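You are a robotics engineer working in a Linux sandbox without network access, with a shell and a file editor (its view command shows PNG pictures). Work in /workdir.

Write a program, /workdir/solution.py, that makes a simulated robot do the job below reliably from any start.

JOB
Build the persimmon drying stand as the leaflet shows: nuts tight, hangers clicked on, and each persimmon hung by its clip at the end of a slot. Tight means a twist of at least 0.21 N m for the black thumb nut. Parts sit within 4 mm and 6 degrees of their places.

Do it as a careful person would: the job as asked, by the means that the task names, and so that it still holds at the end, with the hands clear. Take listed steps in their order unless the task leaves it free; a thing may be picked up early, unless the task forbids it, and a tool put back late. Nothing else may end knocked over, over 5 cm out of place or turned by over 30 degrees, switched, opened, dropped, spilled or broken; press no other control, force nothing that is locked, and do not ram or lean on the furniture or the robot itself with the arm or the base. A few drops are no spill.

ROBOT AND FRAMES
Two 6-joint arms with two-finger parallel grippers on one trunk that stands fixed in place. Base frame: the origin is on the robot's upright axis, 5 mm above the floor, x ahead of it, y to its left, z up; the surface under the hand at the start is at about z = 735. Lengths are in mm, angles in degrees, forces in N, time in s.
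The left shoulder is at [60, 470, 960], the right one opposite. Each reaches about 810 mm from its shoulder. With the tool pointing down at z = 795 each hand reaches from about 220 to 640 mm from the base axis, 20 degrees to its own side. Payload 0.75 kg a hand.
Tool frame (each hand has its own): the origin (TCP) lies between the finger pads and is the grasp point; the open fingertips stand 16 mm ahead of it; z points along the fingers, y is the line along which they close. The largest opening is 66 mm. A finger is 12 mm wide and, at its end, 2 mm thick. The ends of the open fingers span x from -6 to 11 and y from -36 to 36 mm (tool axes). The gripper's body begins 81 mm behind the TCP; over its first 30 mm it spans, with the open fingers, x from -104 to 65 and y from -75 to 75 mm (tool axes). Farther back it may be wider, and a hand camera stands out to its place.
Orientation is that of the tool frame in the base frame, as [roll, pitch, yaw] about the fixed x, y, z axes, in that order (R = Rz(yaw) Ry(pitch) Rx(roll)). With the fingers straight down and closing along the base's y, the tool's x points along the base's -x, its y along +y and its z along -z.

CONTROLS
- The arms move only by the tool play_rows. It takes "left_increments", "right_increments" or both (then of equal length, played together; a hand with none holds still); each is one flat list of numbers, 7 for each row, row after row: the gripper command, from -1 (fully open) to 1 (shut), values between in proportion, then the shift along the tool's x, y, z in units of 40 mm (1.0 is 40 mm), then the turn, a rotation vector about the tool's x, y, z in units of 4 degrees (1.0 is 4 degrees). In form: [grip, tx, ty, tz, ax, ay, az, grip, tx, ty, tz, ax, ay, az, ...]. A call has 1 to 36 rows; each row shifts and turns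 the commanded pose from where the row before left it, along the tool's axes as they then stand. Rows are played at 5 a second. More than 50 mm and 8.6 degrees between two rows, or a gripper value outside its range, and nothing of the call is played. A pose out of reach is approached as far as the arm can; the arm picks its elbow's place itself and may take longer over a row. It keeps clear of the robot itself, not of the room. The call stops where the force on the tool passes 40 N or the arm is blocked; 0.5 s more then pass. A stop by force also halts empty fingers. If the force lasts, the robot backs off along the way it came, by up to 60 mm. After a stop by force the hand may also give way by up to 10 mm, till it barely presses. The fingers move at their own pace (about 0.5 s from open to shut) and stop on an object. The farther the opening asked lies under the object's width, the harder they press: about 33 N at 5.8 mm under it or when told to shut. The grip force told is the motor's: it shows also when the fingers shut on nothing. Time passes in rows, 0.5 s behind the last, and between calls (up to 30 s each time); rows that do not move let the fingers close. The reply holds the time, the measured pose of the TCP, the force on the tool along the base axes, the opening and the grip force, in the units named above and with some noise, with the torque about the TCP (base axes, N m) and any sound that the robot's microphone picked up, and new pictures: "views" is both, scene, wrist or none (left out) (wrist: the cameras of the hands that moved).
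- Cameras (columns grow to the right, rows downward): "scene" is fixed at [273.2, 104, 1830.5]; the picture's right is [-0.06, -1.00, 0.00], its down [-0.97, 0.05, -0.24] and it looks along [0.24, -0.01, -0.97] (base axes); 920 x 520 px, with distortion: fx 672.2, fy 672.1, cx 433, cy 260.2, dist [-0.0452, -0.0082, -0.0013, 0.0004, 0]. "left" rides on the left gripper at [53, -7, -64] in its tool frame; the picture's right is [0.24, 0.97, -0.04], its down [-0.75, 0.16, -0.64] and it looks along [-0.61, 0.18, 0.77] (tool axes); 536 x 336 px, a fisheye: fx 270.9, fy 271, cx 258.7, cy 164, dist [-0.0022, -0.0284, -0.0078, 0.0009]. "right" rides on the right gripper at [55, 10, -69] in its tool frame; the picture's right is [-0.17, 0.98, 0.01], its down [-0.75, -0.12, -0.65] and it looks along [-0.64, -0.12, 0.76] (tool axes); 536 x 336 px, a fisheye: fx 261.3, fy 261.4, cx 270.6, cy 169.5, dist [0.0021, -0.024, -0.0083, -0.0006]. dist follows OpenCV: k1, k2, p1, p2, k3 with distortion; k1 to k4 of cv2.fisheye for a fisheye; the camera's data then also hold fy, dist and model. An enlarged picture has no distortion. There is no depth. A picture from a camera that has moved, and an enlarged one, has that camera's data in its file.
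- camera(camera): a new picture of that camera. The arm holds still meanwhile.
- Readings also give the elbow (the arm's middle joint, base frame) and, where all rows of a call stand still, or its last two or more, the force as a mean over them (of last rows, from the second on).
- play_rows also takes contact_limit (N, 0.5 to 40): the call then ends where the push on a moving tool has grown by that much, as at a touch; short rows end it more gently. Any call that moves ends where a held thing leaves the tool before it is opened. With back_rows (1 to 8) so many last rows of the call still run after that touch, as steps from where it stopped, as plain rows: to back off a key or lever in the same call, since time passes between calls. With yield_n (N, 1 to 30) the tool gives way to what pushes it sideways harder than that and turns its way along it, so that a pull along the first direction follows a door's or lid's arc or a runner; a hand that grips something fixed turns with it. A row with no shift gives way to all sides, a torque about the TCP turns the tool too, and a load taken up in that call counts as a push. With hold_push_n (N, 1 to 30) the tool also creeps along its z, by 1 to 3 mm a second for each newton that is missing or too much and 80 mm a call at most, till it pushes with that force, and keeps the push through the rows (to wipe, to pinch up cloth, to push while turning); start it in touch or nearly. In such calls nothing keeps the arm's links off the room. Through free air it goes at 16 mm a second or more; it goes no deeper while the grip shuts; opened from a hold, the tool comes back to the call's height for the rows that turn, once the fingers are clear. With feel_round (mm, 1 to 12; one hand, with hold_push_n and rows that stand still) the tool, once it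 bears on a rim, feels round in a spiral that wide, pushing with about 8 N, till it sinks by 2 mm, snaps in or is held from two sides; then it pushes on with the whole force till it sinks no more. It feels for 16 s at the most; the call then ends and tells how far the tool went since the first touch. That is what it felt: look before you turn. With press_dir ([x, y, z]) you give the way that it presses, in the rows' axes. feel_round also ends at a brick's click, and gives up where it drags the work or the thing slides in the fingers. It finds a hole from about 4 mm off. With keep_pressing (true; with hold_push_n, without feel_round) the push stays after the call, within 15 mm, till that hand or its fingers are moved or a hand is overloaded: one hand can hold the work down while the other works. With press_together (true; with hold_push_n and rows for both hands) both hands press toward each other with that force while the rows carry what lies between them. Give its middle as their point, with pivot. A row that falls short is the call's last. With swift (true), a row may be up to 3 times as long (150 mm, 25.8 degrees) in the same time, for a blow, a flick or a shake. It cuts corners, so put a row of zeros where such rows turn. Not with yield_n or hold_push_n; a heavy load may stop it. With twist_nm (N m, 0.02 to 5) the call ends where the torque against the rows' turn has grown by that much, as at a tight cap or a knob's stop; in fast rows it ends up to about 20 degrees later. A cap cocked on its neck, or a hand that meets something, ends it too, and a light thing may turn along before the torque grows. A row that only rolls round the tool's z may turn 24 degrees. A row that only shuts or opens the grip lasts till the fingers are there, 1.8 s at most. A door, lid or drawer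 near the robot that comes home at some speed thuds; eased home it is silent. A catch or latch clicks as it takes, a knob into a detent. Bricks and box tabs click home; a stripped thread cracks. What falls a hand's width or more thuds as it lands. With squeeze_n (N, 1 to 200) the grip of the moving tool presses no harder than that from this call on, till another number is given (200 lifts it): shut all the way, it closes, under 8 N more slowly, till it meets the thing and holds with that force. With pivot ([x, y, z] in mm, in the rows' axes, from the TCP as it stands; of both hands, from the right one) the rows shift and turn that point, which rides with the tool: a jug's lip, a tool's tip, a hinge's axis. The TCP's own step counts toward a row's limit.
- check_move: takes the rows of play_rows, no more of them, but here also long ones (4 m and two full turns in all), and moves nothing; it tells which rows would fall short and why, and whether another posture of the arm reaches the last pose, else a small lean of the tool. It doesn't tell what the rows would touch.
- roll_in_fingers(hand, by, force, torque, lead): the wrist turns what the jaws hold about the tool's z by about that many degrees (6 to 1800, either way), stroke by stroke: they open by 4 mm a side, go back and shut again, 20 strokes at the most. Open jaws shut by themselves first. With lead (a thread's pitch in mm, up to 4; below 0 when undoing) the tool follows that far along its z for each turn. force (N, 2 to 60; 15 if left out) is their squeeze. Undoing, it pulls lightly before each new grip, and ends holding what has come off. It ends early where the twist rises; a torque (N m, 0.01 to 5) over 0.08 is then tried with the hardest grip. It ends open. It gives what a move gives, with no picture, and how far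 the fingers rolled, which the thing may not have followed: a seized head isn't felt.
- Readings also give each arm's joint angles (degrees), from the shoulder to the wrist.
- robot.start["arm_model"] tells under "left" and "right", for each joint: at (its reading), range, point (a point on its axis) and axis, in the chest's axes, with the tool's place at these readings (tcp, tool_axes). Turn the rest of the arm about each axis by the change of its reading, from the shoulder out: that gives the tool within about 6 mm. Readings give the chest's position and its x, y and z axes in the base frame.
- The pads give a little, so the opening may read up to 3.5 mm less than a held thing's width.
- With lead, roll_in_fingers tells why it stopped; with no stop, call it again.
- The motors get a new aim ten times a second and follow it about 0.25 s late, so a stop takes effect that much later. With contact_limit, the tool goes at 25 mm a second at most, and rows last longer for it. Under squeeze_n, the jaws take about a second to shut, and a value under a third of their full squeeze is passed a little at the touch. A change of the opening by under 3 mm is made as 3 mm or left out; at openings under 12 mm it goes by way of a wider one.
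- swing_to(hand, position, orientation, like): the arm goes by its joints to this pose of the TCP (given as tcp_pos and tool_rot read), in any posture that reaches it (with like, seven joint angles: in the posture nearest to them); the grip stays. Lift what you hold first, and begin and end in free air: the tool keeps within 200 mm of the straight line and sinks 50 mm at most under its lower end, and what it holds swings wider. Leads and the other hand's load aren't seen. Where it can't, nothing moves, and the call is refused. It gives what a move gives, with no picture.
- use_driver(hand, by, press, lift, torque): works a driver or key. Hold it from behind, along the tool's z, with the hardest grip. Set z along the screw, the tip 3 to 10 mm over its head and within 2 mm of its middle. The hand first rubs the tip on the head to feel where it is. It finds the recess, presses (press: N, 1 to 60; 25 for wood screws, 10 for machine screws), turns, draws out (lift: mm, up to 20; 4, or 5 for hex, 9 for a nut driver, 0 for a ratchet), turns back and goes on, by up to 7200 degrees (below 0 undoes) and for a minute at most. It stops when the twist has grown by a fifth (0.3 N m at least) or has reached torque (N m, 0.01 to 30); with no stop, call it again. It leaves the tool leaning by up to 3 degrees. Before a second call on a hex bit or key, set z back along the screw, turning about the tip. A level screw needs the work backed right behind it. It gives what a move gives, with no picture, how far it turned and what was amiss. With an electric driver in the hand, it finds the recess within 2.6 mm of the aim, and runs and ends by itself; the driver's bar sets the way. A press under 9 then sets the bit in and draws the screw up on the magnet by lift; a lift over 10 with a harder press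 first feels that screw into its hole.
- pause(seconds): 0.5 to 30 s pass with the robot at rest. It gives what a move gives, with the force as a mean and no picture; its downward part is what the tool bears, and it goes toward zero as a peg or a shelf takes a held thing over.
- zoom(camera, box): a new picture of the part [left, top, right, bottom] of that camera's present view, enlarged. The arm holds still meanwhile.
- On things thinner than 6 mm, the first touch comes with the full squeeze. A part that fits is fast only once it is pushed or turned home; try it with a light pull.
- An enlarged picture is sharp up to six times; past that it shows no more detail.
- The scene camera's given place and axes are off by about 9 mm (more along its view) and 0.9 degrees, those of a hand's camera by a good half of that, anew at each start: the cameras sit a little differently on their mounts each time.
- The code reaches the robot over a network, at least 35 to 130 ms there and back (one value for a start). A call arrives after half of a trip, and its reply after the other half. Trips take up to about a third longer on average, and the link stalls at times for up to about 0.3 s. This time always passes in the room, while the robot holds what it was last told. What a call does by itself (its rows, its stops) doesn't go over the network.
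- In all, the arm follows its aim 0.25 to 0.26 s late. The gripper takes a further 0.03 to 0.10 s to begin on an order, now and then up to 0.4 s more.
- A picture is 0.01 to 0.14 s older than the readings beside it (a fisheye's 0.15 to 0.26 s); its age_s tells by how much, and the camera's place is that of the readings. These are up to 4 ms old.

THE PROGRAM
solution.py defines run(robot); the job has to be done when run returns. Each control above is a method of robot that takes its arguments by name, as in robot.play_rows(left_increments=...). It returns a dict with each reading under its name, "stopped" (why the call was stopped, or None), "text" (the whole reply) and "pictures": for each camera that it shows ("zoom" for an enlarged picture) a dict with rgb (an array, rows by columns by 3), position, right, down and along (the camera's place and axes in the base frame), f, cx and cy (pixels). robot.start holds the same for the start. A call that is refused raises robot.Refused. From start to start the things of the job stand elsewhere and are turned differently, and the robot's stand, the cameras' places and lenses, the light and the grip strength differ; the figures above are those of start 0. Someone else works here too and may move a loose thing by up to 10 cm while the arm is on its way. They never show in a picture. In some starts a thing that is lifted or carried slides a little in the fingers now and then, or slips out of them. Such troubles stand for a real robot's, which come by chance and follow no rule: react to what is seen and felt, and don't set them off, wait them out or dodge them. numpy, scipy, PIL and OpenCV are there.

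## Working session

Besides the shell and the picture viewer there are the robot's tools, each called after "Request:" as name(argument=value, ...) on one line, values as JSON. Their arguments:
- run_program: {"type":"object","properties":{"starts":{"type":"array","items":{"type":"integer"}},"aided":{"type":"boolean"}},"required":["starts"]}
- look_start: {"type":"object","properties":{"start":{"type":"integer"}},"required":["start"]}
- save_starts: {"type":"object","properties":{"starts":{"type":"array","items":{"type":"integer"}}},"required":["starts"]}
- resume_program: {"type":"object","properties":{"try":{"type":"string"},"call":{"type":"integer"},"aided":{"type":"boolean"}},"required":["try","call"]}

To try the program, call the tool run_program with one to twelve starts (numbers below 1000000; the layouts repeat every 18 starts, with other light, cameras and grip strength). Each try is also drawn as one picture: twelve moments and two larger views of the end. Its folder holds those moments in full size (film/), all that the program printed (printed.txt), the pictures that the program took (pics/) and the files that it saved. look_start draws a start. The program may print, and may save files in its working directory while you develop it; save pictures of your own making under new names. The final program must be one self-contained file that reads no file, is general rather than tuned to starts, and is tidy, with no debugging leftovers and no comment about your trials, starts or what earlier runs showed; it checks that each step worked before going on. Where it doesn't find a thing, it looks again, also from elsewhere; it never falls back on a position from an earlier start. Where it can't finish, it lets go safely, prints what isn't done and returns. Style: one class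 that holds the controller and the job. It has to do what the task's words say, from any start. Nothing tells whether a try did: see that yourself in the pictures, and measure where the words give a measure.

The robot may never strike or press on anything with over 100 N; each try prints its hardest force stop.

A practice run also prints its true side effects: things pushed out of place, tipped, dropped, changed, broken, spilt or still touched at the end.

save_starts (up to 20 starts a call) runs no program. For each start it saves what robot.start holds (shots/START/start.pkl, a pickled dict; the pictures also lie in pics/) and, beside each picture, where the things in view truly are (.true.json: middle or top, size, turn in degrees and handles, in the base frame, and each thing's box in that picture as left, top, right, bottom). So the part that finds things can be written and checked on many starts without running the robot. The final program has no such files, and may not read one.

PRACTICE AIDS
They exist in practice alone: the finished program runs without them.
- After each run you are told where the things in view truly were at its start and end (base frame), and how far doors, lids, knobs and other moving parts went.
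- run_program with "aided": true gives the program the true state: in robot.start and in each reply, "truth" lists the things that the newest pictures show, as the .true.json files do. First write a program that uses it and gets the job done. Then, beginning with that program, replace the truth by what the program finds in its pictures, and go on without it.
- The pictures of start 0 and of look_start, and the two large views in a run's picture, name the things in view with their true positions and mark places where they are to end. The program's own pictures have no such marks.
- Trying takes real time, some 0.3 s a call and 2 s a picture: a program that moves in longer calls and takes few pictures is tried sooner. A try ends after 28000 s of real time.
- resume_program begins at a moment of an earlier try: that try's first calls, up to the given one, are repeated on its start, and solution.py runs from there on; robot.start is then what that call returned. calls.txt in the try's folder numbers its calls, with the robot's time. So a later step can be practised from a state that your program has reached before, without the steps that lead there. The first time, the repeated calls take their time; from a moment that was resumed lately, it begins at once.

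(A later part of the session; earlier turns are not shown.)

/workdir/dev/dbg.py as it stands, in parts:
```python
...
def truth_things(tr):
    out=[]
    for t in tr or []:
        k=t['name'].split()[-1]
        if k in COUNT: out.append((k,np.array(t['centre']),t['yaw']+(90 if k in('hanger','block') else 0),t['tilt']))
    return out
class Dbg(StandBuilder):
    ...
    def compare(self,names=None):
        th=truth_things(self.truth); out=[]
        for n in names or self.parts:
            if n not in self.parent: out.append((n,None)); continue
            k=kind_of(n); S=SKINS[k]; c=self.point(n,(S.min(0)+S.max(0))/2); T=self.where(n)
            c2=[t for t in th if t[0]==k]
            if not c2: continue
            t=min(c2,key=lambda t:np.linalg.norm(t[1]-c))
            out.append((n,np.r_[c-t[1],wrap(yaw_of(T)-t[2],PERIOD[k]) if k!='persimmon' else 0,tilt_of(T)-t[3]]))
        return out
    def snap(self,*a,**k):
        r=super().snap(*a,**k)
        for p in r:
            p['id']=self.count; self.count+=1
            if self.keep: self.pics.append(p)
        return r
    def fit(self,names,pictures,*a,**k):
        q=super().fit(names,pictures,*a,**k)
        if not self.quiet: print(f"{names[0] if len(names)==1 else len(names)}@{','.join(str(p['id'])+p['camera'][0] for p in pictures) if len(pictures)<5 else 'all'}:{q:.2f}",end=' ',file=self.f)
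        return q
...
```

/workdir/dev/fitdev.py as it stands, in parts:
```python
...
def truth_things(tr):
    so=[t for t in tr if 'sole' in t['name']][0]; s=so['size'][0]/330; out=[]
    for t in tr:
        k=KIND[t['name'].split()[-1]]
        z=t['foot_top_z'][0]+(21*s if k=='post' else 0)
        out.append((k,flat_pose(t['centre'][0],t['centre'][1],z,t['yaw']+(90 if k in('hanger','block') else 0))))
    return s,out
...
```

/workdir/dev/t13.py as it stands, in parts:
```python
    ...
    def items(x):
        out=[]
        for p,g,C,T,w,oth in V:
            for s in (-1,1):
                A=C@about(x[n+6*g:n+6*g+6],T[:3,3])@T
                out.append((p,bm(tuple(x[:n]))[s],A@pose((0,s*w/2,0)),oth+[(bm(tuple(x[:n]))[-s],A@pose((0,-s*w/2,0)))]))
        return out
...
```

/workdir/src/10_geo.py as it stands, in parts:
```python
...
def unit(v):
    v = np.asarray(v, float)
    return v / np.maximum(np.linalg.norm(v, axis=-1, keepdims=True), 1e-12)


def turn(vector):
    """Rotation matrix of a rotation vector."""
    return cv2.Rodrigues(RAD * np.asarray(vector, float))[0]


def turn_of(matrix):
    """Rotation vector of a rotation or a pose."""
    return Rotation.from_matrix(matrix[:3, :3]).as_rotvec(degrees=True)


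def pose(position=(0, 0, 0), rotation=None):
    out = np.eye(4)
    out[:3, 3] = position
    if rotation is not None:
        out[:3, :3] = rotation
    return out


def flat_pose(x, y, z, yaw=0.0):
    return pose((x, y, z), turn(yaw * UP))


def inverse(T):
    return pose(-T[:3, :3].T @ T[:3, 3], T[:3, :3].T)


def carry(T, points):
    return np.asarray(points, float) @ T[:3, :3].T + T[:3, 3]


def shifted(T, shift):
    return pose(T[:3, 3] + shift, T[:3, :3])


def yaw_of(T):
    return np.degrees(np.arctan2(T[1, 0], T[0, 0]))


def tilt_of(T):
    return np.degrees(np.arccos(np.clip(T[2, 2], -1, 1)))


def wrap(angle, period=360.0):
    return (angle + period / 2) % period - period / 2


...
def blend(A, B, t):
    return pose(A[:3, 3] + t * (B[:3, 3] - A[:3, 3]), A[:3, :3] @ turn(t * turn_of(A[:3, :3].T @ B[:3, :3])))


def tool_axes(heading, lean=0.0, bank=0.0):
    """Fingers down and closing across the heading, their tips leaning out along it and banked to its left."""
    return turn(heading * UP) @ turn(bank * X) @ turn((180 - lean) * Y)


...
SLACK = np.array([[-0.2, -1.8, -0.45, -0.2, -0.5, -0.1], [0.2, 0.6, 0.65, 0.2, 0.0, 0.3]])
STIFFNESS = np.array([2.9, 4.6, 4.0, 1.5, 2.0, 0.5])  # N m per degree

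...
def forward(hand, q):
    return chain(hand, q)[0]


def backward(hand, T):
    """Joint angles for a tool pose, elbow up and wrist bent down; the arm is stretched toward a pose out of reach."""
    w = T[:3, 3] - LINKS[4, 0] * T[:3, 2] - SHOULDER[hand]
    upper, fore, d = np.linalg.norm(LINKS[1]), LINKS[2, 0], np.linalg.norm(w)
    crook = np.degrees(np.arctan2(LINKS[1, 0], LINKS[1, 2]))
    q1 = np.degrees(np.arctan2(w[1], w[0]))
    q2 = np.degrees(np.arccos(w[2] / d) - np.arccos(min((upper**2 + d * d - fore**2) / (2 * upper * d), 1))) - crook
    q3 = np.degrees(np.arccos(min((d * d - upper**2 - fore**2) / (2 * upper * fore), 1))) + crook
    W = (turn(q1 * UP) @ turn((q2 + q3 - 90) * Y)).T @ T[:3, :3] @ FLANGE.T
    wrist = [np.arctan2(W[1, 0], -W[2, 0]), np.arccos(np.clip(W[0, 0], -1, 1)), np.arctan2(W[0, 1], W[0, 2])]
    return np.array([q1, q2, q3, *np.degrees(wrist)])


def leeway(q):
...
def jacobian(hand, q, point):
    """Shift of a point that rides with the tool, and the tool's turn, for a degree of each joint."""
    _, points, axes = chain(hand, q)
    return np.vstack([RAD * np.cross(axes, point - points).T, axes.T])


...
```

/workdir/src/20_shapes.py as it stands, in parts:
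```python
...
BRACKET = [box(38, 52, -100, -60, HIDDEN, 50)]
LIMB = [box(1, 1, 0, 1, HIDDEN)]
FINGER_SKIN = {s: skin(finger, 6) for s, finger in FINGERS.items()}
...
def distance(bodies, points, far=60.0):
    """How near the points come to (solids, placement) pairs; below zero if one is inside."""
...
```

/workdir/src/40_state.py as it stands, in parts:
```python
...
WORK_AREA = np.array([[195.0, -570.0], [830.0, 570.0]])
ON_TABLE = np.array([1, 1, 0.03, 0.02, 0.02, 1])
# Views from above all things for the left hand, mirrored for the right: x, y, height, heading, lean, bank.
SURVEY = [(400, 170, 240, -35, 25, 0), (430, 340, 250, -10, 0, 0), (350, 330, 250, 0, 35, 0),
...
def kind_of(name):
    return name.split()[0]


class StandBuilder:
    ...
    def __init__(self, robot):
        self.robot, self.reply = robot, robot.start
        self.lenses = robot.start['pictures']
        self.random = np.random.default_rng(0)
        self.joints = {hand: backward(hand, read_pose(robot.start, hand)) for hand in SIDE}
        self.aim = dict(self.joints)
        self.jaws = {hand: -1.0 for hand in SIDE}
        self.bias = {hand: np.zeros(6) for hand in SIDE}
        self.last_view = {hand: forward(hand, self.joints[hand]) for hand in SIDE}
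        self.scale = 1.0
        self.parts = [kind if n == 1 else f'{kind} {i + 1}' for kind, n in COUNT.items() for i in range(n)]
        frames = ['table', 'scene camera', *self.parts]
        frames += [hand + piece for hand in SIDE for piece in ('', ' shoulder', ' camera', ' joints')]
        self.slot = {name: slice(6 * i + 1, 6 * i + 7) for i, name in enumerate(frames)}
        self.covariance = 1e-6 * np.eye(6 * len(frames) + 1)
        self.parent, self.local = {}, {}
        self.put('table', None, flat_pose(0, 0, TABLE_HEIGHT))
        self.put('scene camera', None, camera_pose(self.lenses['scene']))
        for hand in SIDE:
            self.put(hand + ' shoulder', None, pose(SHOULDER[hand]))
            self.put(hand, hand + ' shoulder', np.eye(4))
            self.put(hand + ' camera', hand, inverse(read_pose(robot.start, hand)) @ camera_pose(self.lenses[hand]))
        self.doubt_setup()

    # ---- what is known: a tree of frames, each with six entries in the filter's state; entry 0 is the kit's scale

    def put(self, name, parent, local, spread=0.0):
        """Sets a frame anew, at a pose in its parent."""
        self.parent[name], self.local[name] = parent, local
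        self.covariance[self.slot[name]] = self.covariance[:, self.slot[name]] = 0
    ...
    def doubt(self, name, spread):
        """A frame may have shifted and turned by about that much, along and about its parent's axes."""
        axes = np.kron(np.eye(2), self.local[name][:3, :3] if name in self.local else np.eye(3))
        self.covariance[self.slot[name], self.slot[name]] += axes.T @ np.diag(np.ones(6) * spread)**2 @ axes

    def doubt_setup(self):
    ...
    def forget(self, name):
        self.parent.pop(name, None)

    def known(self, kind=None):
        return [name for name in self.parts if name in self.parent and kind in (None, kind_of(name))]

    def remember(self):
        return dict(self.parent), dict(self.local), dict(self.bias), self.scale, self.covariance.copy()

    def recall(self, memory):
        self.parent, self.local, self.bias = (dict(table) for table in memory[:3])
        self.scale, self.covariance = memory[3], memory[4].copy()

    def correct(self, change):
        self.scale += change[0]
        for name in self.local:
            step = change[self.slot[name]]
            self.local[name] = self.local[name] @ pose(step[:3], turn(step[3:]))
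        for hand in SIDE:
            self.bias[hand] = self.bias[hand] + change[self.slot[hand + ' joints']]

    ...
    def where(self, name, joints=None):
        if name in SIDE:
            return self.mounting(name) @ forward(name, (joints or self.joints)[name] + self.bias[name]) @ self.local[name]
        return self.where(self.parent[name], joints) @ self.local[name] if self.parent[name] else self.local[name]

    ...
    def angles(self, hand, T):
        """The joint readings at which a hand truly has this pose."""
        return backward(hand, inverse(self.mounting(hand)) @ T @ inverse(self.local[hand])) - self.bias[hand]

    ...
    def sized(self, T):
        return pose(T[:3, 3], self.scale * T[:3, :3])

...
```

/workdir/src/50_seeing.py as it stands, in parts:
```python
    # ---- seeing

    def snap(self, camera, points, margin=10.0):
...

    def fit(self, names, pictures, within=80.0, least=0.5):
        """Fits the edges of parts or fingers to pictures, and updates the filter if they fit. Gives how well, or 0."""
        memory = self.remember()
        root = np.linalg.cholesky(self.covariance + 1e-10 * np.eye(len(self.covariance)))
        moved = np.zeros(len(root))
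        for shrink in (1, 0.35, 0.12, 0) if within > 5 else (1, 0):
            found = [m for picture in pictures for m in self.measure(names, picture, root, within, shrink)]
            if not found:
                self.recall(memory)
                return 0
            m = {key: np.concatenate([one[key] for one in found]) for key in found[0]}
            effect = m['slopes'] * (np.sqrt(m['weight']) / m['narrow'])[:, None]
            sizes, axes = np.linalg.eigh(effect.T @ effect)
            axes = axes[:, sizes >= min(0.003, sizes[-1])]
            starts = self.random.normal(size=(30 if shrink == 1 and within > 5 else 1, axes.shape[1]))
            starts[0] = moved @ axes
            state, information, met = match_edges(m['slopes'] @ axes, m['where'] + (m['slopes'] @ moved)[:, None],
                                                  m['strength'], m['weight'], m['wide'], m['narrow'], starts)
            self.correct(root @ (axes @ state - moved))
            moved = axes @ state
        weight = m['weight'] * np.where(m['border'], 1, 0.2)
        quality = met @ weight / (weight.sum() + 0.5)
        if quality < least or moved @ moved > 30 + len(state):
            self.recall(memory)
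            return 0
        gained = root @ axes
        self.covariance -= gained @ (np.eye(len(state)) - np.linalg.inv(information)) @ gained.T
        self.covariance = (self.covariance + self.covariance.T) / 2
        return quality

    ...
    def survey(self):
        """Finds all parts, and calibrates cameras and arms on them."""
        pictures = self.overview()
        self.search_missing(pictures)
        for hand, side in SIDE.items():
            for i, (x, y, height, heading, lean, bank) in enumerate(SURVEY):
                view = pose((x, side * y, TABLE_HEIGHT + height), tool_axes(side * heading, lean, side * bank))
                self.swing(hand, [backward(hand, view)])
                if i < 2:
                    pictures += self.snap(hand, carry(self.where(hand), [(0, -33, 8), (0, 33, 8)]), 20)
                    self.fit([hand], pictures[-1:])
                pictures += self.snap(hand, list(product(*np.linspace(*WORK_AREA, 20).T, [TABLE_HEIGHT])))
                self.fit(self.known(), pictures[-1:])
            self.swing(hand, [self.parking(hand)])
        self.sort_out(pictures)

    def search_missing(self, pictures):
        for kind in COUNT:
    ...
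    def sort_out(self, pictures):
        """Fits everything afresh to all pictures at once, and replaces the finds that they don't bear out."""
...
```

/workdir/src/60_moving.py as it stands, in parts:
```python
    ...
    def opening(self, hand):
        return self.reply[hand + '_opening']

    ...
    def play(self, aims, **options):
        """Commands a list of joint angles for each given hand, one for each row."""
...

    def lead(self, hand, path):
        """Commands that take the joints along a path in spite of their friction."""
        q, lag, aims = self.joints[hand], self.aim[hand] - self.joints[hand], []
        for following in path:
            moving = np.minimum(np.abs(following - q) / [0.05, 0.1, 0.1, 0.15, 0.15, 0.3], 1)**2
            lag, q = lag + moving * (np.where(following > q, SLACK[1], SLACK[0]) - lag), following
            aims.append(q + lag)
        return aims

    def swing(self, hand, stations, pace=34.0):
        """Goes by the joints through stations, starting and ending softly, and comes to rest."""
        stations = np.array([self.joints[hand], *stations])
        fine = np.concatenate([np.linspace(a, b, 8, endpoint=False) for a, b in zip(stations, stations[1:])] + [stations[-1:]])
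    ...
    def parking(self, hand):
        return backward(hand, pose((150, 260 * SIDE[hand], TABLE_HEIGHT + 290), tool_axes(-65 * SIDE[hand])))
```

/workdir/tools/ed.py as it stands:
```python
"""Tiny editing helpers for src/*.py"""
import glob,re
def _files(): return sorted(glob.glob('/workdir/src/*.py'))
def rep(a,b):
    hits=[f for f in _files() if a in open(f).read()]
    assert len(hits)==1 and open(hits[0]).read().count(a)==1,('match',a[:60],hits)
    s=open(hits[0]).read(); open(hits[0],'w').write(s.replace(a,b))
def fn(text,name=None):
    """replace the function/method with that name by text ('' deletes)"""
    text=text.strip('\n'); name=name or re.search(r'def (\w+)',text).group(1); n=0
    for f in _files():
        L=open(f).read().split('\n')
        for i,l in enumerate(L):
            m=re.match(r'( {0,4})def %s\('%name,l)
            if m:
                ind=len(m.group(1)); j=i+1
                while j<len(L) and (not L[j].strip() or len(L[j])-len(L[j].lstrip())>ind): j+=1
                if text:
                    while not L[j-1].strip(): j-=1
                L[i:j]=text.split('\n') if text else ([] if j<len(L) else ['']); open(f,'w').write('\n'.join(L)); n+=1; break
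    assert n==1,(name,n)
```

View /workdir/tmp/a.jpg

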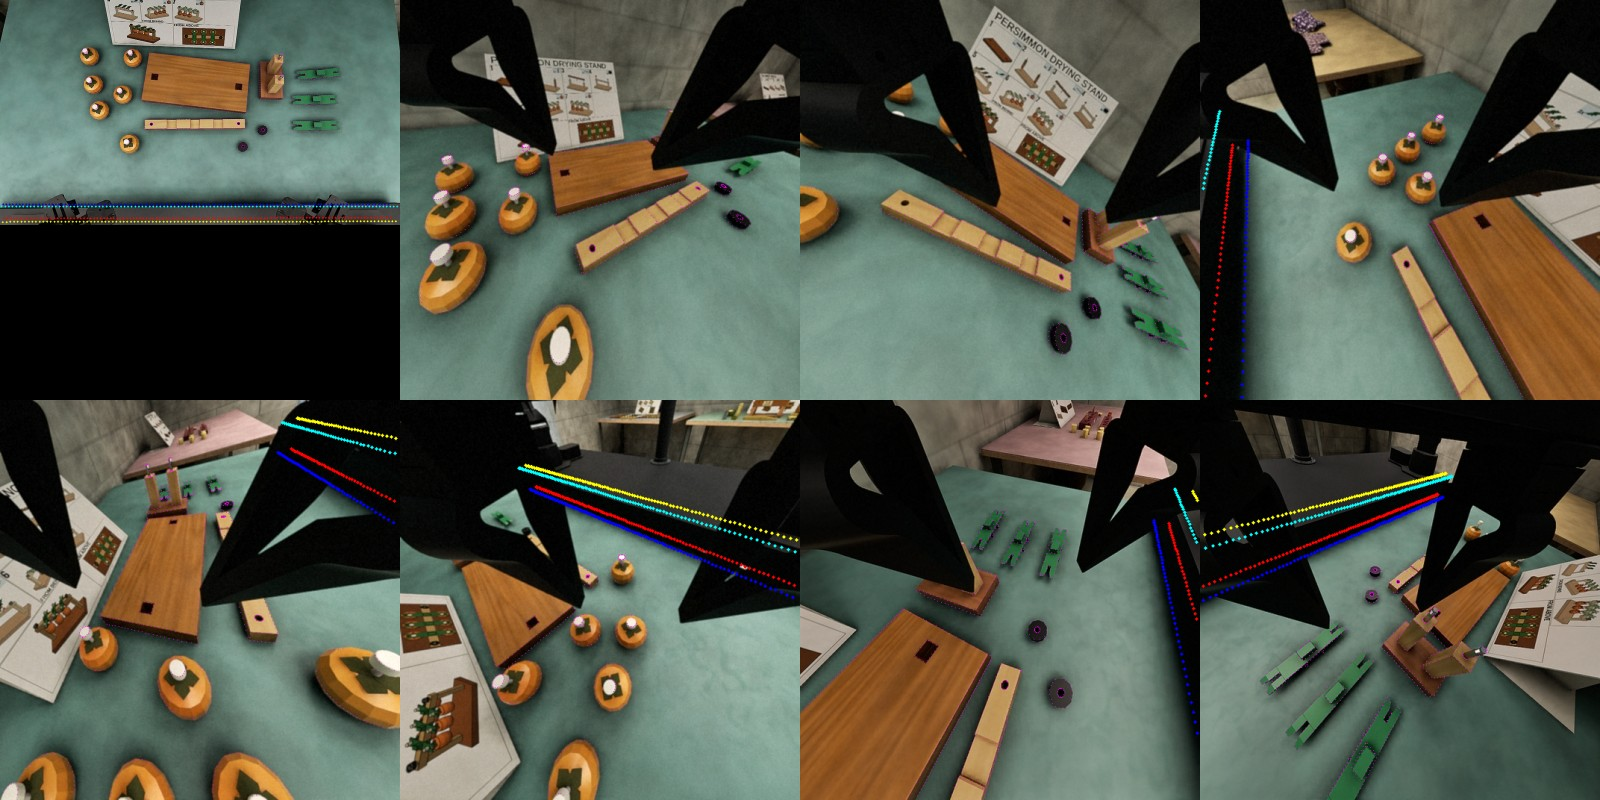

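```bash
cd /workdir && cat > /tmp/e.py <<'E'
import sys; sys.path.insert(0,'/workdir/tools')
from ed import *
fn('''
def shifted(T, shift):
    return pose(shift) @ T
''')
fn('''
def backward(hand, T):
    """Joint angles for tool poses, elbow up and wrist bent down; the arm is stretched toward a pose out of reach."""
    w = T[..., :3, 3] - LINKS[4, 0] * T[..., :3, 2] - SHOULDER[hand]
    upper, fore, d = np.linalg.norm(LINKS[1]), LINKS[2, 0], np.linalg.norm(w, axis=-1)
    crook = np.arctan2(LINKS[1, 0], LINKS[1, 2])
    q1 = np.arctan2(w[..., 1], w[..., 0])
    q2 = np.arccos(w[..., 2] / d) - np.arccos(np.minimum((upper**2 + d * d - fore**2) / (2 * upper * d), 1)) - crook
    q3 = np.arccos(np.clip((d * d - upper**2 - fore**2) / (2 * upper * fore), -1, 1)) + crook
    W = Rotation.from_euler('zy', np.stack([-q1, np.pi / 2 - q2 - q3], -1)).as_matrix() @ T[..., :3, :3] @ FLANGE.T
    return np.degrees(np.stack([q1, q2, q3, np.arctan2(W[..., 1, 0], -W[..., 2, 0]),
                                np.arccos(np.clip(W[..., 0, 0], -1, 1)), np.arctan2(W[..., 0, 1], W[..., 0, 2])], -1))
''')
fn('''
def strain(q):
    """How awkward postures are; endless beyond the joints' limits."""
    room = np.minimum(q - LIMITS[0], LIMITS[1] - q)
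    return np.where(room > 0, np.exp(-np.abs(room) / [10, 6, 18, 15, 14, 8]), np.inf).sum(-1)
''','leeway')
rep("""        self.scale += change[0]
""","""        self.scale += change[0]
        self.corrections = self.corrections + change
""")
rep("self.scale, self.covariance.copy()\n","self.scale, self.corrections, self.covariance.copy()\n")
rep("self.scale, self.covariance = memory[3], memory[4].copy()","self.scale, self.corrections, self.covariance = memory[3], memory[4], memory[5].copy()")
rep("""        self.parent, self.local = {}, {}
""","""        self.corrections = np.zeros(len(self.covariance))
        self.parent, self.local = {}, {}
""")
rep("""        self.jaws = {""","""        self.slack = {hand: SLACK.copy() for hand in SIDE}
        self.jaws = {""")
rep("""            self.put(hand, hand + ' shoulder', np.eye(4))
            self.put(hand + ' camera'""","""            self.put(hand + ' camera'""")
fn('''
    def doubt_everything(self):
        self.covariance = 1e-6 * np.eye(len(self.covariance))
        self.covariance[0, 0] = 0.05**2
        self.doubt('table', [0, 0, 8, 0.05, 0.05, 0])
        self.doubt('scene camera', [10, 10, 12, 0.9, 0.9, 0.9])
        for hand in SIDE:
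            self.put(hand, hand + ' shoulder', np.eye(4))
            self.doubt(hand + ' shoulder', [5, 4, 3, 0.5, 0.5, 0])
            self.doubt(hand + ' joints', [0.9, 0.6, 0.8, 2.5, 2.5, 3])
            self.doubt(hand + ' camera', [5, 5, 5, 0.5, 0.5, 0.5])
        for name in self.known():
            self.doubt(name, 20 * ON_TABLE + (kind_of(name) == 'post'))
''','doubt_setup')
rep("""        self.doubt_setup()

""","""        self.doubt_everything()

""")
rep("""        self.doubt_setup()
        for hand in SIDE:
            self.put(hand, hand + ' shoulder', np.eye(4))
        for name in self.known():
            self.doubt(name, 10 * ON_TABLE)
        self.fit([*self.known(), *SIDE], pictures, within=5)
""","""        self.doubt_everything()
        head_start = self.corrections.copy()
        for name in [*self.parts, *SIDE]:
            head_start[self.slot[name]] = 0
        self.fit([*self.known(), *SIDE], pictures, within=5, head_start=head_start)
""")
rep("within=80.0, least=0.5):","within=80.0, least=0.5, head_start=0.0):")
rep("moved = np.zeros(len(root))","moved = head_start / np.diag(root)")
rep("else (1, 0):","else (1, 0.4, 0):")
rep("ON_TABLE = np.array([1, 1, 0.03, 0.02, 0.02, 1])","ON_TABLE = np.array([1, 1, 0.02, 0.01, 0.01, 1])")
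rep("    # ---- seeing\n","    # ---- seeing\n")
rep("LIMB = [box","PLINTH = ([box(400, 1400, 600, 836, HIDDEN, 3)], np.eye(4))\nLIMB = [box")
fn('''
    def lead(self, hand, path):
        """Commands that take the joints along a path in spite of their friction."""
        q, lag, aims = self.joints[hand], self.aim[hand] - self.joints[hand], []
        low, high = self.slack[hand]
        for following in path:
            moving = np.minimum(np.abs(following - q) / STIR, 1)**2
            wanted = np.clip(lag + moving * (np.where(following > q, high, low) - lag), low, high)
            lag, q = lag + np.clip(wanted - lag, -1.5, 1.5), following
            aims.append(q + lag)
        return aims
''')
rep("STIFFNESS = ","STIR = np.array([0.04, 0.1, 0.1, 0.15, 0.15, 0.2])  # the least turn that is worth asking of each joint\nSTIFFNESS = ")
E
python3 /tmp/e.py; cat >> src/60_moving.py <<'E'
    def glide(self, hand, T, pace=14.0):
        """Goes straight to a pose."""
        stations = [self.angles(hand, blend(self.where(hand), T, t)) for t in (0.25, 0.5, 0.75, 1)]
        self.swing(hand, np.clip(stations, LIMITS[0] - 4, LIMITS[1] + 3), pace)

    def miss(self, hand, T, keys):
        """How far points that ride with the hand are from where a pose of the hand would put them."""
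        return carry(T, keys) - carry(self.where(hand), keys)

    def nudge(self, hand, T, keys):
        """One small step toward a pose, caring most for some points of the tool. Learns the joints' friction."""
        q, now = self.joints[hand], self.where(hand)
        care = np.array([1, 1, 0.6]) / np.sqrt(len(keys))
        slopes = [jacobian(hand, q, point) for point in carry(forward(hand, q), keys)]
        rows = [care[:, None] * J[:3] for J in slopes] + [0.35 * slopes[0][3:], np.diag([0.3, 0.8, 0.3, 0.1, 0.1, 0.1])]
        errors = [*(care * self.miss(hand, T, keys)), 0.35 * turn_of(T @ inverse(now)), np.zeros(6)]
        step = np.linalg.lstsq(np.vstack(rows), np.concatenate(errors), rcond=None)[0]
        (low, high), lag = self.slack[hand], self.aim[hand] - q
        moving = np.minimum(np.abs(step) / STIR, 1)**2
        self.play({hand: [q + step + lag + moving * (np.where(step > 0, high, low) - lag)]})
        lag, went = self.aim[hand] - self.joints[hand], (self.joints[hand] - q) / STIR
        low[:] = np.where(went < -1, 0.4 * low + 0.6 * lag, np.minimum(low, lag))
        high[:] = np.where(went > 1, 0.4 * high + 0.6 * lag, np.maximum(high, lag))
        self.slack[hand] = np.clip(self.slack[hand], SLACK - 1.2, SLACK + 1.2)

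    def settle(self, hand, T, keys=(PAD,), tolerance=0.8):
        for _ in range(8):
            if np.linalg.norm(self.miss(hand, T, keys), axis=1).max() < tolerance:
                return
            self.nudge(hand, T, keys)

    def creep(self, hand, T, keys, tolerance=0.5):
        """Sinks to a pose in small steps, starting over from a little higher till it arrives in line."""
        for attempt in range(30):
            miss = self.miss(hand, T, keys)
            height = -miss[:, 2].mean()
            if height < 0.8 and np.linalg.norm(miss[:, :2], axis=1).max() < tolerance * (1 + attempt / 20):
                return
            self.nudge(hand, shifted(T, (5 if height < -0.8 else height - np.clip(height / 2, 0.5, 4)) * UP), keys)

    def push(self, hand, T, most, wiggle=0.0, least=0.0):
        """Sinks to a pose, pressing harder while it is held up, with a force between least and most at the end.

        Gives how far above the pose it stops.
        """
        lag, force = np.clip(self.aim[hand] - self.joints[hand], *self.slack[hand]), 0.0
        for _ in range(50):
            height = self.where(hand)[2, 3] - T[2, 3]
            q = self.angles(hand, shifted(T, max(height - 2, -3) * UP))
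            give = jacobian(hand, q, forward(hand, q)[:3, 3])[:3].T / (1000 * RAD * STIFFNESS[:, None])
            shakes = [turn(a * UP) @ X * wiggle for a in range(0, 360, 60) if wiggle and force]
            self.play({hand: [q + lag + give @ (shake - force * UP) for shake in (*shakes, 0)]})
            left = self.where(hand)[2, 3] - T[2, 3]
            stalled = height - left < 0.5
            if left < -3 or stalled and force >= (least if left < 1 else most):
                break
            force = min(force + 3, most) if stalled else max(force - 2 * max(height - left - 2, 0), 0)
        self.play({hand: [self.joints[hand] + lag]})
        return left

    def set_jaws(self, hand, opening, **options):
        self.jaws[hand] = float(np.clip(1 - opening / 33, -1, 1))
        self.play({hand: [self.aim[hand]] * 3}, **options)

    def load(self, hand):
        return next((name for name in self.known() if self.parent[name] == hand), None)

    def hull(self, opening):
        return np.concatenate([PALM_SKIN, *(points + s * opening / 2 * Y for s, points in FINGER_SKIN.items())])

    def obstacles(self, without=(), hand=None):
        """The solids in a hand's way: the robot's plinth, the parts and the other hand."""
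        bodies = [PLINTH, *self.bodies([name for name in self.known() if name not in without])]
        return bodies + (self.bodies([OTHER[hand]]) + [(PALM + BRACKET, self.where(OTHER[hand]))] if hand else [])

    def room(self, obstacles, points):
        return min(distance(obstacles, points, 30.0), points[:, 2].min() - self.where('table')[2, 3])

    def raised(self, hand, q, height):
        """The posture with the hand at least that high over the table, drawn in if the arm is too short."""
        T = forward(hand, q)
        T[2, 3] = max(T[2, 3], TABLE_HEIGHT + height)
        wrist = T[:3, 3] - LINKS[4, 0] * T[:3, 2] - SHOULDER[hand]
        T[:2, 3] -= max(np.linalg.norm(wrist[:2]) - np.sqrt(598**2 - wrist[2]**2), 0) * unit(wrist[:2])
        return np.clip(backward(hand, T), *LIMITS)

    def travel(self, hand, goal):
        """Goes to a posture on the lowest of some arched ways that keeps clear of everything."""
        load, start = self.load(hand), self.joints[hand]
        points, obstacles = self.hull(self.opening(hand)), self.obstacles([load], hand)
        if load:
            points = np.concatenate([points, carry(self.sized(self.local[load]), SKINS[kind_of(load)])])

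        def room_at(q):
            return self.room(obstacles, carry(self.where(hand, {hand: q}), points))

        ends = [(forward(hand, q), room_at(q)) for q in (start, goal)]
        best, chosen = -np.inf, None
        for first, second in sorted(product((0, 140, 210, 280, 340), repeat=2), key=sum):
            stations = [start, self.raised(hand, start, first), self.raised(hand, goal, second), goal]
            spare = np.inf
            for q in (q for a, b in zip(stations, stations[1:]) for q in np.linspace(a, b, int(np.abs(b - a).max() / 2.5))):
                wanted = min(25, *(room - 1 + 0.15 * gap(forward(hand, q), T)[0] for T, room in ends))
                spare = min(spare, room_at(q) - wanted)
                if spare < best:
                    break
            if spare > best:
                best, chosen = spare, stations
            if best > 0:
                break
        self.swing(hand, chosen[1:], 22.0 if load else 34.0)

    def park(self, hand):
        if gap(forward(hand, self.joints[hand]), forward(hand, self.parking(hand)))[0] > 25:
            self.travel(hand, self.parking(hand))

E
cat > src/70_handling.py <<'E'
    # ---- handling parts

    def look(self, names, cameras, focus=None, margin=8.0):
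        """Takes pictures of the first part, or of some points, and fits all the parts. Gives those that fit."""
        focus = self.point(names[0], SKINS[kind_of(names[0])]) if focus is None else focus
        pictures = [picture for camera in cameras for picture in self.snap(camera, focus, margin)]
        return [name for name in names if self.fit([name], pictures)]

    def grips(self, name, place):
        """Ways to hold a part that lies at a place: poses of the tool in its frame, widths and costs."""
        kind, out = kind_of(name), []
        for (point, axis, width, cost), sign in product(GRIPS[kind], (-1, 1)):
            across, down = sign * axis, -place[2, :3]
            if abs(across @ down) > 0.35:
                continue
            for lean in range(-70, 71, 5):
                along = turn(lean * across) @ unit(down - (down @ across) * across)
                R = np.column_stack([np.cross(across, along), across, along])
                pad = PAD * UP if kind == 'nut' else PAD
                out.append((pose(self.scale * np.array(point) - R @ pad, R), self.scale * width, cost + (lean / 55)**2))
        return out

    def plan(self, name, place, goal, entry, straight=False, hands=SIDE):
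        """The best hand, grip, width and final tool pose that take a part from a place to a goal, or None.

        The part comes in by way of the goal shifted by entry. A straight grip lies along the part's upright axis.
        """
        kind, options = kind_of(name), []
        grips = [grip for grip in self.grips(name, place) if not straight or grip[0][2, 2] < -0.999]
        if not grips:
            return None
        tools, _, costs = (np.array(column) for column in zip(*grips))
        goals = np.array([flat_pose(*goal[:3, 3], yaw) @ pose(rotation=goal[:3, :3]) for yaw in range(0, 360, PERIOD[kind])])
        starts, ends = place @ tools, goals[:, None] @ tools

        def stations(T, shift):
            return T, T @ BACK_OFF, shifted(T, shift)

        for hand in hands:
            total = costs + sum(0.3 * strain(self.angles(hand, T)) for T in stations(starts, LIFT))
            total = total + sum(0.7 * strain(self.angles(hand, T)) for T in stations(ends, entry))
            options += [(total[i, j], hand, i, j) for i, j in np.argwhere(np.isfinite(total))]
        obstacles, best, chosen = self.obstacles([name]), np.inf, None

        def crowding(T, j):
            room = self.room(obstacles, carry(T, self.hull(grips[j][1] + GAPE)))
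            return np.inf if room < 0.5 else 3 / (room + 1)

        at_start = {}
        for total, hand, i, j in sorted(options):
            if total > best - 0.8:
                break
            if j not in at_start:
                at_start[j] = crowding(starts[j], j)
            total += at_start[j]
            total += crowding(ends[i, j], j) if total < best else 0
            if total < best:
                best, chosen = total, (hand, *grips[j][:2], ends[i, j])
        return chosen

    def pick(self, name, hand, grip, width):
        """Takes a part by a grip and lifts it."""
        self.park(OTHER[hand])
        self.set_jaws(hand, width + GAPE)
        self.travel(hand, self.angles(hand, self.where(name) @ grip @ BACK_OFF))
        self.doubt(name, 1.5 * ON_TABLE)
        if not self.look([name], [hand]):
            self.forget(name)
            raise RuntimeError(f'the {name} is not where it was')
        T = self.where(name) @ grip
        self.glide(hand, T @ pose(-5 * UP))
        self.settle(hand, T)
        self.set_jaws(hand, 0)
        if not -5 < self.opening(hand) - width < 3:
            self.let_go(hand, width)
            self.forget(name)
            raise RuntimeError(f'the fingers did not close on the {name}')
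        held = inverse(self.where(hand)) @ self.where(name)
        held[1, 3] -= (held @ grip)[1, 3]
        self.put(name, hand, held, 1.0)
        self.glide(hand, shifted(self.where(hand), LIFT), 8.0)
        self.check_load(hand)

    def check_load(self, hand, *others, focus=None):
        """Sees how the part sits in the hand, and where other parts in the same view are."""
        name = self.load(hand)
        self.doubt(name, IN_HAND)
        if self.opening(hand) < 6 or name not in self.look([name, *others], [hand], focus):
            raise RuntimeError(f'the {name} has slipped')

    def let_go(self, hand, width):
        self.set_jaws(hand, width + GAPE)
        self.glide(hand, self.where(hand) @ BACK_OFF)

    def release(self, hand, parent, spread):
        """Leaves the held part where it is, as a piece of its parent."""
        name = self.load(hand)
        self.put(name, parent, inverse(self.where(parent)) @ self.where(name), spread)
        self.let_go(hand, self.opening(hand))

    def tool_for(self, hand, goal):
        """The pose of the hand that puts its part at a goal, in the nearest of the turns that look alike."""
        name = self.load(hand)
        off = yaw_of(self.where(name) @ inverse(goal))
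        yaw = off - wrap(off, PERIOD[kind_of(name)])
        return flat_pose(*goal[:3, 3], yaw) @ pose(rotation=goal[:3, :3]) @ inverse(self.local[name])

    def carry_over(self, name, plan, entry):
        hand, grip, width, end = plan
        self.pick(name, hand, grip, width)
        self.travel(hand, self.angles(hand, shifted(end, entry)))
        return hand

    def set_down(self, name, places, parent='table', suits=lambda place: True):
        """Moves a part to the first of some places that is free, within reach and suits."""
        obstacles = self.obstacles([name, parent])
        for place in places:
            if distance(obstacles, carry(self.sized(place), SKINS[kind_of(name)])) < 16:
                continue
            plan = self.plan(name, self.where(name), place, LIFT)
            if plan and suits(place):
                hand = self.carry_over(name, plan, LIFT)
                self.check_load(hand)
                T = self.tool_for(hand, place)
                self.glide(hand, shifted(T, 5 * UP))
                self.push(hand, T, 0)
                self.release(hand, parent, 1.5)
                self.look([name], [hand])
                return
        raise RuntimeError(f'there is no place to set down the {name}')

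    def spots(self, name, near):
        """Upright places for a part all over the table, the nearest to a point first."""
        grid = sorted(product(range(270, 640, 25), range(-500, 501, 25)), key=lambda xy: np.linalg.norm(xy - near[:2]))
        return (self.where('table') @ flat_pose(x, y, 0, yaw_of(self.where(name))) for x, y in grid)

    def fetch(self, kind, goal, entry, straight=False):
        """Brings a loose part of a kind to the goal shifted by entry, setting it down on the way if need be."""
        loose = sorted((name for name in self.known(kind) if name not in self.fitted.values()),
                       key=lambda name: self.where(name)[0, 3])
        if not loose:
            raise RuntimeError(f'no {kind} is to be seen')
        for name in loose:
            plan = self.plan(name, self.where(name), goal, entry, straight)
            if plan:
                return self.carry_over(name, plan, entry)
        name = loose[0]
        self.set_down(name, self.spots(name, HOME), suits=lambda place: self.plan(name, place, goal, entry, straight))
        plan = self.plan(name, self.where(name), goal, entry, straight)
        if not plan:
            raise RuntimeError(f'the {name} cannot be brought to its place')
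        return self.carry_over(name, plan, entry)

E
cat > src/80_job.py <<'E'
    # ---- the steps of the job

    def seat(self, name, x=0.0, y=0.0, z=0.0, yaw=0.0):
        """The pose at a point of a part's nominal shape."""
        return self.where(name) @ flat_pose(*self.scale * np.array([x, y, z]), yaw)

    def face(self, name, yaw):
        """Of the two ways round that look alike, takes a part to lie the one nearer to this yaw."""
        if abs(wrap(yaw_of(self.where(name)) - yaw)) > 90:
            self.put(name, self.parent[name], self.local[name] @ flat_pose(0, 0, 0, 180), 0.5 * ON_TABLE + 0.1)

    def towing_way(self):
        """Poses of the sole on its way to where both arms reach it, clear of the block that holds the posts."""
        start, block, ways = self.where('sole'), self.bodies(self.known('block')), []
        for y, bend in product((0, 15, 30), (1, 2, 4)):
            end = self.where('table') @ flat_pose(HOME[0], y, 0, 90)
            way = [shifted(blend(start, end, t), (t**bend - t) * (end[1, 3] - start[1, 3]) * Y) for t in np.linspace(0, 1, 30)]
            ways.append((min(distance(block, carry(self.sized(T), SKINS['sole']), 20) for T in way[2:]), -len(ways), way))
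        return max(ways)[2]

    def towing_poses(self, hand, way):
        """Poses of a hand whose shut fingers stay in the socket on its side while the sole goes a way."""
        options, obstacles = [], self.obstacles(['sole', 'beam'])
        for roll in (0, -30, 30, -60, 60, -90, 90):
            poses = []
            for T in way:
                mouth = carry(self.sized(T), (SIDE[hand] * SPAN, 0, SOLE_TOP))
                out = mouth - SHOULDER[hand]
                lean = np.interp(np.linalg.norm(out[:2]), (520, 670, 760), (0, 31, 60))
                axes = tool_axes(np.degrees(np.arctan2(out[1], out[0])), lean) @ turn(roll * UP)
                poses.append(pose(mouth, axes) @ pose((-2.5, 0, 12 * np.cos(RAD * lean) - TIP)))
            room = min(self.room(obstacles, carry(T @ back, PALM_SKIN)) for T in poses[::3] for back in (np.eye(4), BACK_OFF))
            options.append((min(room, 20), -len(options), poses))
        return max(options)[2]

    def clear_way(self, way):
        """Lays the beam on the sole, and sets aside whatever else lies in the sole's way."""
        swept = [(SHAPES['sole'][:1], self.sized(shifted(T, -5 * UP))) for T in way]

        def room(name, place):
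            return distance(swept, carry(self.sized(place), SKINS[kind_of(name)]))

        for name in self.known()[::-1]:
            if self.parent[name] != 'table' or kind_of(name) in ('sole', 'block', 'post') or room(name, self.where(name)) > 18:
                continue
            if name == 'beam':
                self.set_down(name, [self.seat('sole', 0, y, SOLE_TOP) for y in (56, -56)], 'sole')
            else:
                self.set_down(name, self.spots(name, self.where(name)[:3, 3]), suits=lambda place: room(name, place) > 28)

    def draw_sole_near(self):
        """The nuts have to be turned from straight above, which the arms can only do near the robot."""
        if np.less(gap(self.where('sole'), self.towing_way()[-1]), (16, 6)).all():
            return
        self.clear_way(self.towing_way())
        for hand in SIDE:
            self.set_jaws(hand, 0)
            self.travel(hand, self.angles(hand, self.towing_poses(hand, self.towing_way())[0] @ BACK_OFF))
        self.doubt('sole', 1.5 * ON_TABLE)
        for hand in SIDE:
            if not self.look(['sole'], [hand], self.point('sole', (SIDE[hand] * SPAN, 0, SOLE_TOP)), 60):
                raise RuntimeError('the sole is not where it was')
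        way = self.towing_way()
        poses = {hand: self.towing_poses(hand, way) for hand in SIDE}
        for hand in SIDE:
            self.glide(hand, poses[hand][0] @ pose(-16 * UP))
            self.settle(hand, poses[hand][0] @ pose(-14 * UP), tolerance=1.5)
            self.glide(hand, poses[hand][0], 6.0)
        ahead = 10 * unit(way[-1][:3, 3] - way[-5][:3, 3])
        self.play({hand: self.lead(hand, [self.angles(hand, T) for T in (*poses[hand], shifted(poses[hand][-1], ahead))])
                   for hand in SIDE})
        self.play({hand: [self.joints[hand]] * 2 for hand in SIDE})
        left, right = (carry(self.where(hand), PAD) for hand in SIDE)
        yaw = np.degrees(np.arctan2(*(left - right)[1::-1]))
        self.put('sole', 'table', flat_pose(*(left + right)[:2] / 2, 0, yaw), [6, 6, 0.2, 0.1, 0.1, 2])
        for hand in SIDE:
            self.glide(hand, shifted(self.where(hand), 70 * UP))
        self.doubt('beam', 2 * ON_TABLE)
        if 'sole' not in self.look(['sole', 'beam'], ['scene', *SIDE]):
            raise RuntimeError('the sole did not follow the fingers')

    def line_up(self, hand, goal, height, keys, *others):
        """Brings the held part to a height over a goal by sight, caring most for some points of its nominal shape."""
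        name = self.load(hand)
        self.doubt('sole', ON_TABLE)
        self.check_load(hand, *others)
        self.glide(hand, shifted(self.tool_for(hand, goal()), (height + 8) * UP))
        focus = np.concatenate([self.point(name, keys), self.point(name, keys) - 10 * UP])
        self.doubt(name, 0.3 * IN_HAND)
        self.look([name, *others], [hand], focus, 25)
        T = self.tool_for(hand, goal())
        self.creep(hand, shifted(T, height * UP), carry(self.sized(self.local[name]), keys))
        return T

    def set_post(self, side):
        def goal():
            return self.seat('sole', side * SPAN, 0, SOLE_TOP)

        depth = self.scale * TENON
        hand = self.fetch('post', goal(), (depth + 20) * UP)
        name = self.load(hand)
        T = self.line_up(hand, goal, depth + 1.5, [(0, 0, -TENON)], 'sole')
        left = self.push(hand, T, 21, wiggle=2.5, least=9)
        self.release(hand, 'sole', 1.5)
        self.doubt('sole', ON_TABLE)
        self.look([name, 'sole'], [hand, 'scene'])
        self.fitted['post', side] = name

E
cat > /tmp/e.py <<'E'
import sys; sys.path.insert(0,'/workdir/tools')
from ed import *
rep("# Views from above","""IN_HAND = np.array([1.5, 0.3, 1.5, 1, 2.5, 1])
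HOME = np.array([350.0, 0.0])
# Where parts may be pinched: the point, the line along which the fingers close, the width, and a cost.
GRIPS = {
    'post': [((0, 0, z), axis, 26, cost) for z, cost in ((55, 0), (72, 0.2), (88, 0.5)) for axis in (X, Y)],
    'beam': [((0, 0, 11), Y, 28, 0)],
    'nut': [((0, 0, 10), turn(a * UP) @ X, 28.5, 0) for a in range(0, 180, 36)],
    'hanger': [((0, 0, 28), X, 26, 0), ((0, 0, 28), Y, 16, 0)],
    'persimmon': [((0, 0, 73), turn(a * UP) @ X, 15, 0) for a in range(0, 180, 15)],
}
PAD = np.array([3.0, 0.0, 12.0])  # the point of the tool with which the fingers pinch
GAPE = 16.0  # how much wider than a part the fingers open
BACK_OFF = pose(-50 * UP)
LIFT = 38 * UP
# Views from above""")
rep("        self.scale = 1.0\n","        self.scale = 1.0\n        self.fitted = {}\n")
rep("""        self.sort_out(pictures)
""","""        self.sort_out(pictures)
        self.face('sole', 90)
""")
E
python3 /tmp/e.py; cd dev; cat > kin.py <<'E'
"""Kinematic dry run of the plans on all layouts, from truth."""
from dbg import *
import json,re
def load(st):
    S=pickle.load(open(f'/workdir/shots/{st}/start.pkl','rb')); th={}
    for k in (st,st+18,st+36,st+54):
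        for f in glob.glob(f'/workdir/shots/{k}/pics/*.true.json'):
            for t in json.load(open(f))['things']: th[t['name'],tuple(t['centre'])]=t
    return S,list(th.values())
class Kin(Dbg):
    def __init__(s,st):
        S,tr=load(st); super().__init__(types.SimpleNamespace(start=S),None)
        so=[t for t in tr if 'sole' in t['name']][0]; s.scale=so['size'][0]/330; s.put('table',None,flat_pose(0,0,so['foot_top_z'][0])); s.notes=[]
        for k,c,yaw,_ in truth_things(tr):
            n=[n for n in s.parts if kind_of(n)==k and n not in s.parent][0]; s.put(n,'table',flat_pose(*c[:2],26*s.scale*(k=='post'),yaw))
        if 'block' not in s.parent:
            a,b=(s.where(n)[:3,3] for n in s.known('post')); s.put('block','table',flat_pose(*(a+b)[:2]/2,0,np.degrees(np.arctan2(*(b-a)[1::-1]))))
        s.face('sole',90)
    def carry_over(s,name,plan,entry):
        hand,grip,width,end=plan; q0=s.angles(hand,s.where(name)@grip); q1=s.angles(hand,end)
        s.notes.append(f"{name[:2]}{hand[0].upper()}{180-tilt_of(end):.0f}({q0[2]:.0f},{q0[4]:.0f}>{q1[2]:.0f},{q1[4]:.0f})")
        s.put(name,'table',inverse(s.where('table'))@end@inverse(grip)); s.last=name
        if np.allclose(entry,LIFT): raise StopIteration
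        return hand
    def set_down(s,name,places,parent='table',**k):
        try: super().set_down(name,places,parent,**k)
        except StopIteration: s.notes[-1]='*'+s.notes[-1]; s.put(name,parent,inverse(s.where(parent))@s.where(name))
    def get(s,kind,goal,entry,**k):
        try: s.fetch(kind,goal,entry,**k)
        except RuntimeError as e:
            s.last=[n for n in s.known(kind) if n not in s.fitted.values()][0]; s.notes.append(f'FAIL {s.last} {s.where(s.last)[:2,3]}'); s.put(s.last,'table',inverse(s.where('table'))@goal)
        s.fitted[s.last]=s.last
if __name__=='__main__':
  for st in map(int,sys.argv[1:]):
    t=time.time(); B=Kin(st); way=B.towing_way()
    try: B.clear_way(way)
    except RuntimeError as e: B.notes.append('FAIL '+str(e))
    for h in SIDE:
        P=B.towing_poses(h,way); B.notes.append(f"tow{180-tilt_of(P[0]):.0f}/{strain(B.angles(h,np.array(P))).max():.1f}/{min(B.room(B.obstacles(['sole','beam']),carry(T,PALM_SKIN)) for T in P):.0f}")
    B.put('sole','table',inverse(B.where('table'))@way[-1]); B.notes.append(f'y{way[-1][1,3]:.0f}')
    for s in (-1,1): B.get('post',B.seat('sole',s*SPAN,0,SOLE_TOP),41*UP)
    B.get('beam',B.seat('sole',0,0,SOLE_TOP+POST_TOP),50*UP); B.face('beam',90)
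    for s in (-1,1): B.get('nut',B.seat('beam',s*SPAN,0,BEAM_TOP),30*UP,straight=True)
    for k in (1,0,-1): B.get('hanger',B.seat('beam',k*PITCH,0,NOTCH_FLOOR-PLATE_LOW,90),35*UP)
    for s in (-1,1):
        for k in (-1,0,1): B.get('persimmon',B.seat('beam',k*PITCH,s*49,NOTCH_FLOOR+4-HEAD_LOW+4),-s*45*X)
    print(st,round(time.time()-t),*[n if st==0 or n[0] in '*Fty' or n[:2]=='po' else n.split('(')[0] for n in B.notes])
E
python3 kin.py 0 1 2 3 4 5 6 7 8 > /tmp/o1 & python3 kin.py 9 10 11 12 13 14 15 16 17 > /tmp/o2; wait; cat /tmp/o1 /tmp/o2
```

```text
Traceback (most recent call last):
  File "/workdir/dev/kin.py", line 36, in <module>
    try: B.clear_way(way)
         ~~~~~~~~~~~^^^^^
  File "core.py", line 1158, in clear_way
    self.set_down(name, self.spots(name, self.where(name)[:3, 3]), suits=lambda place: room(name, place) > 28)
    ~~~~~~~~~~~~~^^^^^^^^^^^^^^^^^^^^^^^^^^^^^^^^^^^^^^^^^^^^^^^^^^^^^^^^^^^^^^^^^^^^^^^^^^^^^^^^^^^^^^^^^^^^^
  File "/workdir/dev/kin.py", line 26, in set_down
    try: super().set_down(name,places,parent,**k)
         ~~~~~~~~~~~~~~~~^^^^^^^^^^^^^^^^^^^^^^^^
  File "core.py", line 1076, in set_down
    plan = self.plan(name, self.where(name), place, LIFT)
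  File "core.py", line 997, in plan
    total = total + sum(0.7 * strain(self.angles(hand, T)) for T in stations(ends, entry))
                    ~~~^^^^^^^^^^^^^^^^^^^^^^^^^^^^^^^^^^^^^^^^^^^^^^^^^^^^^^^^^^^^^^^^^^^
  File "core.py", line 997, in <genexpr>
    total = total + sum(0.7 * strain(self.angles(hand, T)) for T in stations(ends, entry))
                                     ~~~~~~~~~~~^^^^^^^^^
  File "core.py", line 543, in angles
    return backward(hand, inverse(self.mounting(hand)) @ T @ inverse(self.local[hand])) - self.bias[hand]
           ~~~~~~~~^^^^^^^^^^^^^^^^^^^^^^^^^^^^^^^^^^^^^^^^^^^^^^^^^^^^^^^^^^^^^^^^^^^^
  File "core.py", line 128, in backward
    W = Rotation.from_euler('zy', np.stack([-q1, np.pi / 2 - q2 - q3], -1)).as_matrix() @ T[..., :3, :3] @ FLANGE.T
        ~~~~~~~~~~~~~~~~~~~^^^^^^^^^^^^^^^^^^^^^^^^^^^^^^^^^^^^^^^^^^^^^^^^
  File "scipy/spatial/transform/_rotation.pyx", line 1428, in scipy.spatial.transform._rotation.Rotation.from_euler
  File "scipy/spatial/transform/_rotation.pyx", line 541, in scipy.spatial.transform._rotation._format_angles
ValueError: Expected `angles` to be at most 2-dimensional with width equal to number of axes specified, got (10, 290, 2) for shape
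Traceback (most recent call last):
  File "/workdir/dev/kin.py", line 36, in <module>
    try: B.clear_way(way)
         ~~~~~~~~~~~^^^^^
  File "core.py", line 1158, in clear_way
    self.set_down(name, self.spots(name, self.where(name)[:3, 3]), suits=lambda place: room(name, place) > 28)
    ~~~~~~~~~~~~~^^^^^^^^^^^^^^^^^^^^^^^^^^^^^^^^^^^^^^^^^^^^^^^^^^^^^^^^^^^^^^^^^^^^^^^^^^^^^^^^^^^^^^^^^^^^^
  File "/workdir/dev/kin.py", line 26, in set_down
    try: super().set_down(name,places,parent,**k)
         ~~~~~~~~~~~~~~~~^^^^^^^^^^^^^^^^^^^^^^^^
  File "core.py", line 1076, in set_down
    plan = self.plan(name, self.where(name), place, LIFT)
  File "core.py", line 997, in plan
    total = total + sum(0.7 * strain(self.angles(hand, T)) for T in stations(ends, entry))
                    ~~~^^^^^^^^^^^^^^^^^^^^^^^^^^^^^^^^^^^^^^^^^^^^^^^^^^^^^^^^^^^^^^^^^^^
  File "core.py", line 997, in <genexpr>
    total = total + sum(0.7 * strain(self.angles(hand, T)) for T in stations(ends, entry))
                                     ~~~~~~~~~~~^^^^^^^^^
  File "core.py", line 543, in angles
    return backward(hand, inverse(self.mounting(hand)) @ T @ inverse(self.local[hand])) - self.bias[hand]
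           ~~~~~~~~^^^^^^^^^^^^^^^^^^^^^^^^^^^^^^^^^^^^^^^^^^^^^^^^^^^^^^^^^^^^^^^^^^^^
  File "core.py", line 128, in backward
    W = Rotation.from_euler('zy', np.stack([-q1, np.pi / 2 - q2 - q3], -1)).as_matrix() @ T[..., :3, :3] @ FLANGE.T
        ~~~~~~~~~~~~~~~~~~~^^^^^^^^^^^^^^^^^^^^^^^^^^^^^^^^^^^^^^^^^^^^^^^^
  File "scipy/spatial/transform/_rotation.pyx", line 1428, in scipy.spatial.transform._rotation.Rotation.from_euler
  File "scipy/spatial/transform/_rotation.pyx", line 541, in scipy.spatial.transform._rotation._format_angles
ValueError: Expected `angles` to be at most 2-dimensional with width equal to number of axes specified, got (24, 696, 2) for shape
```

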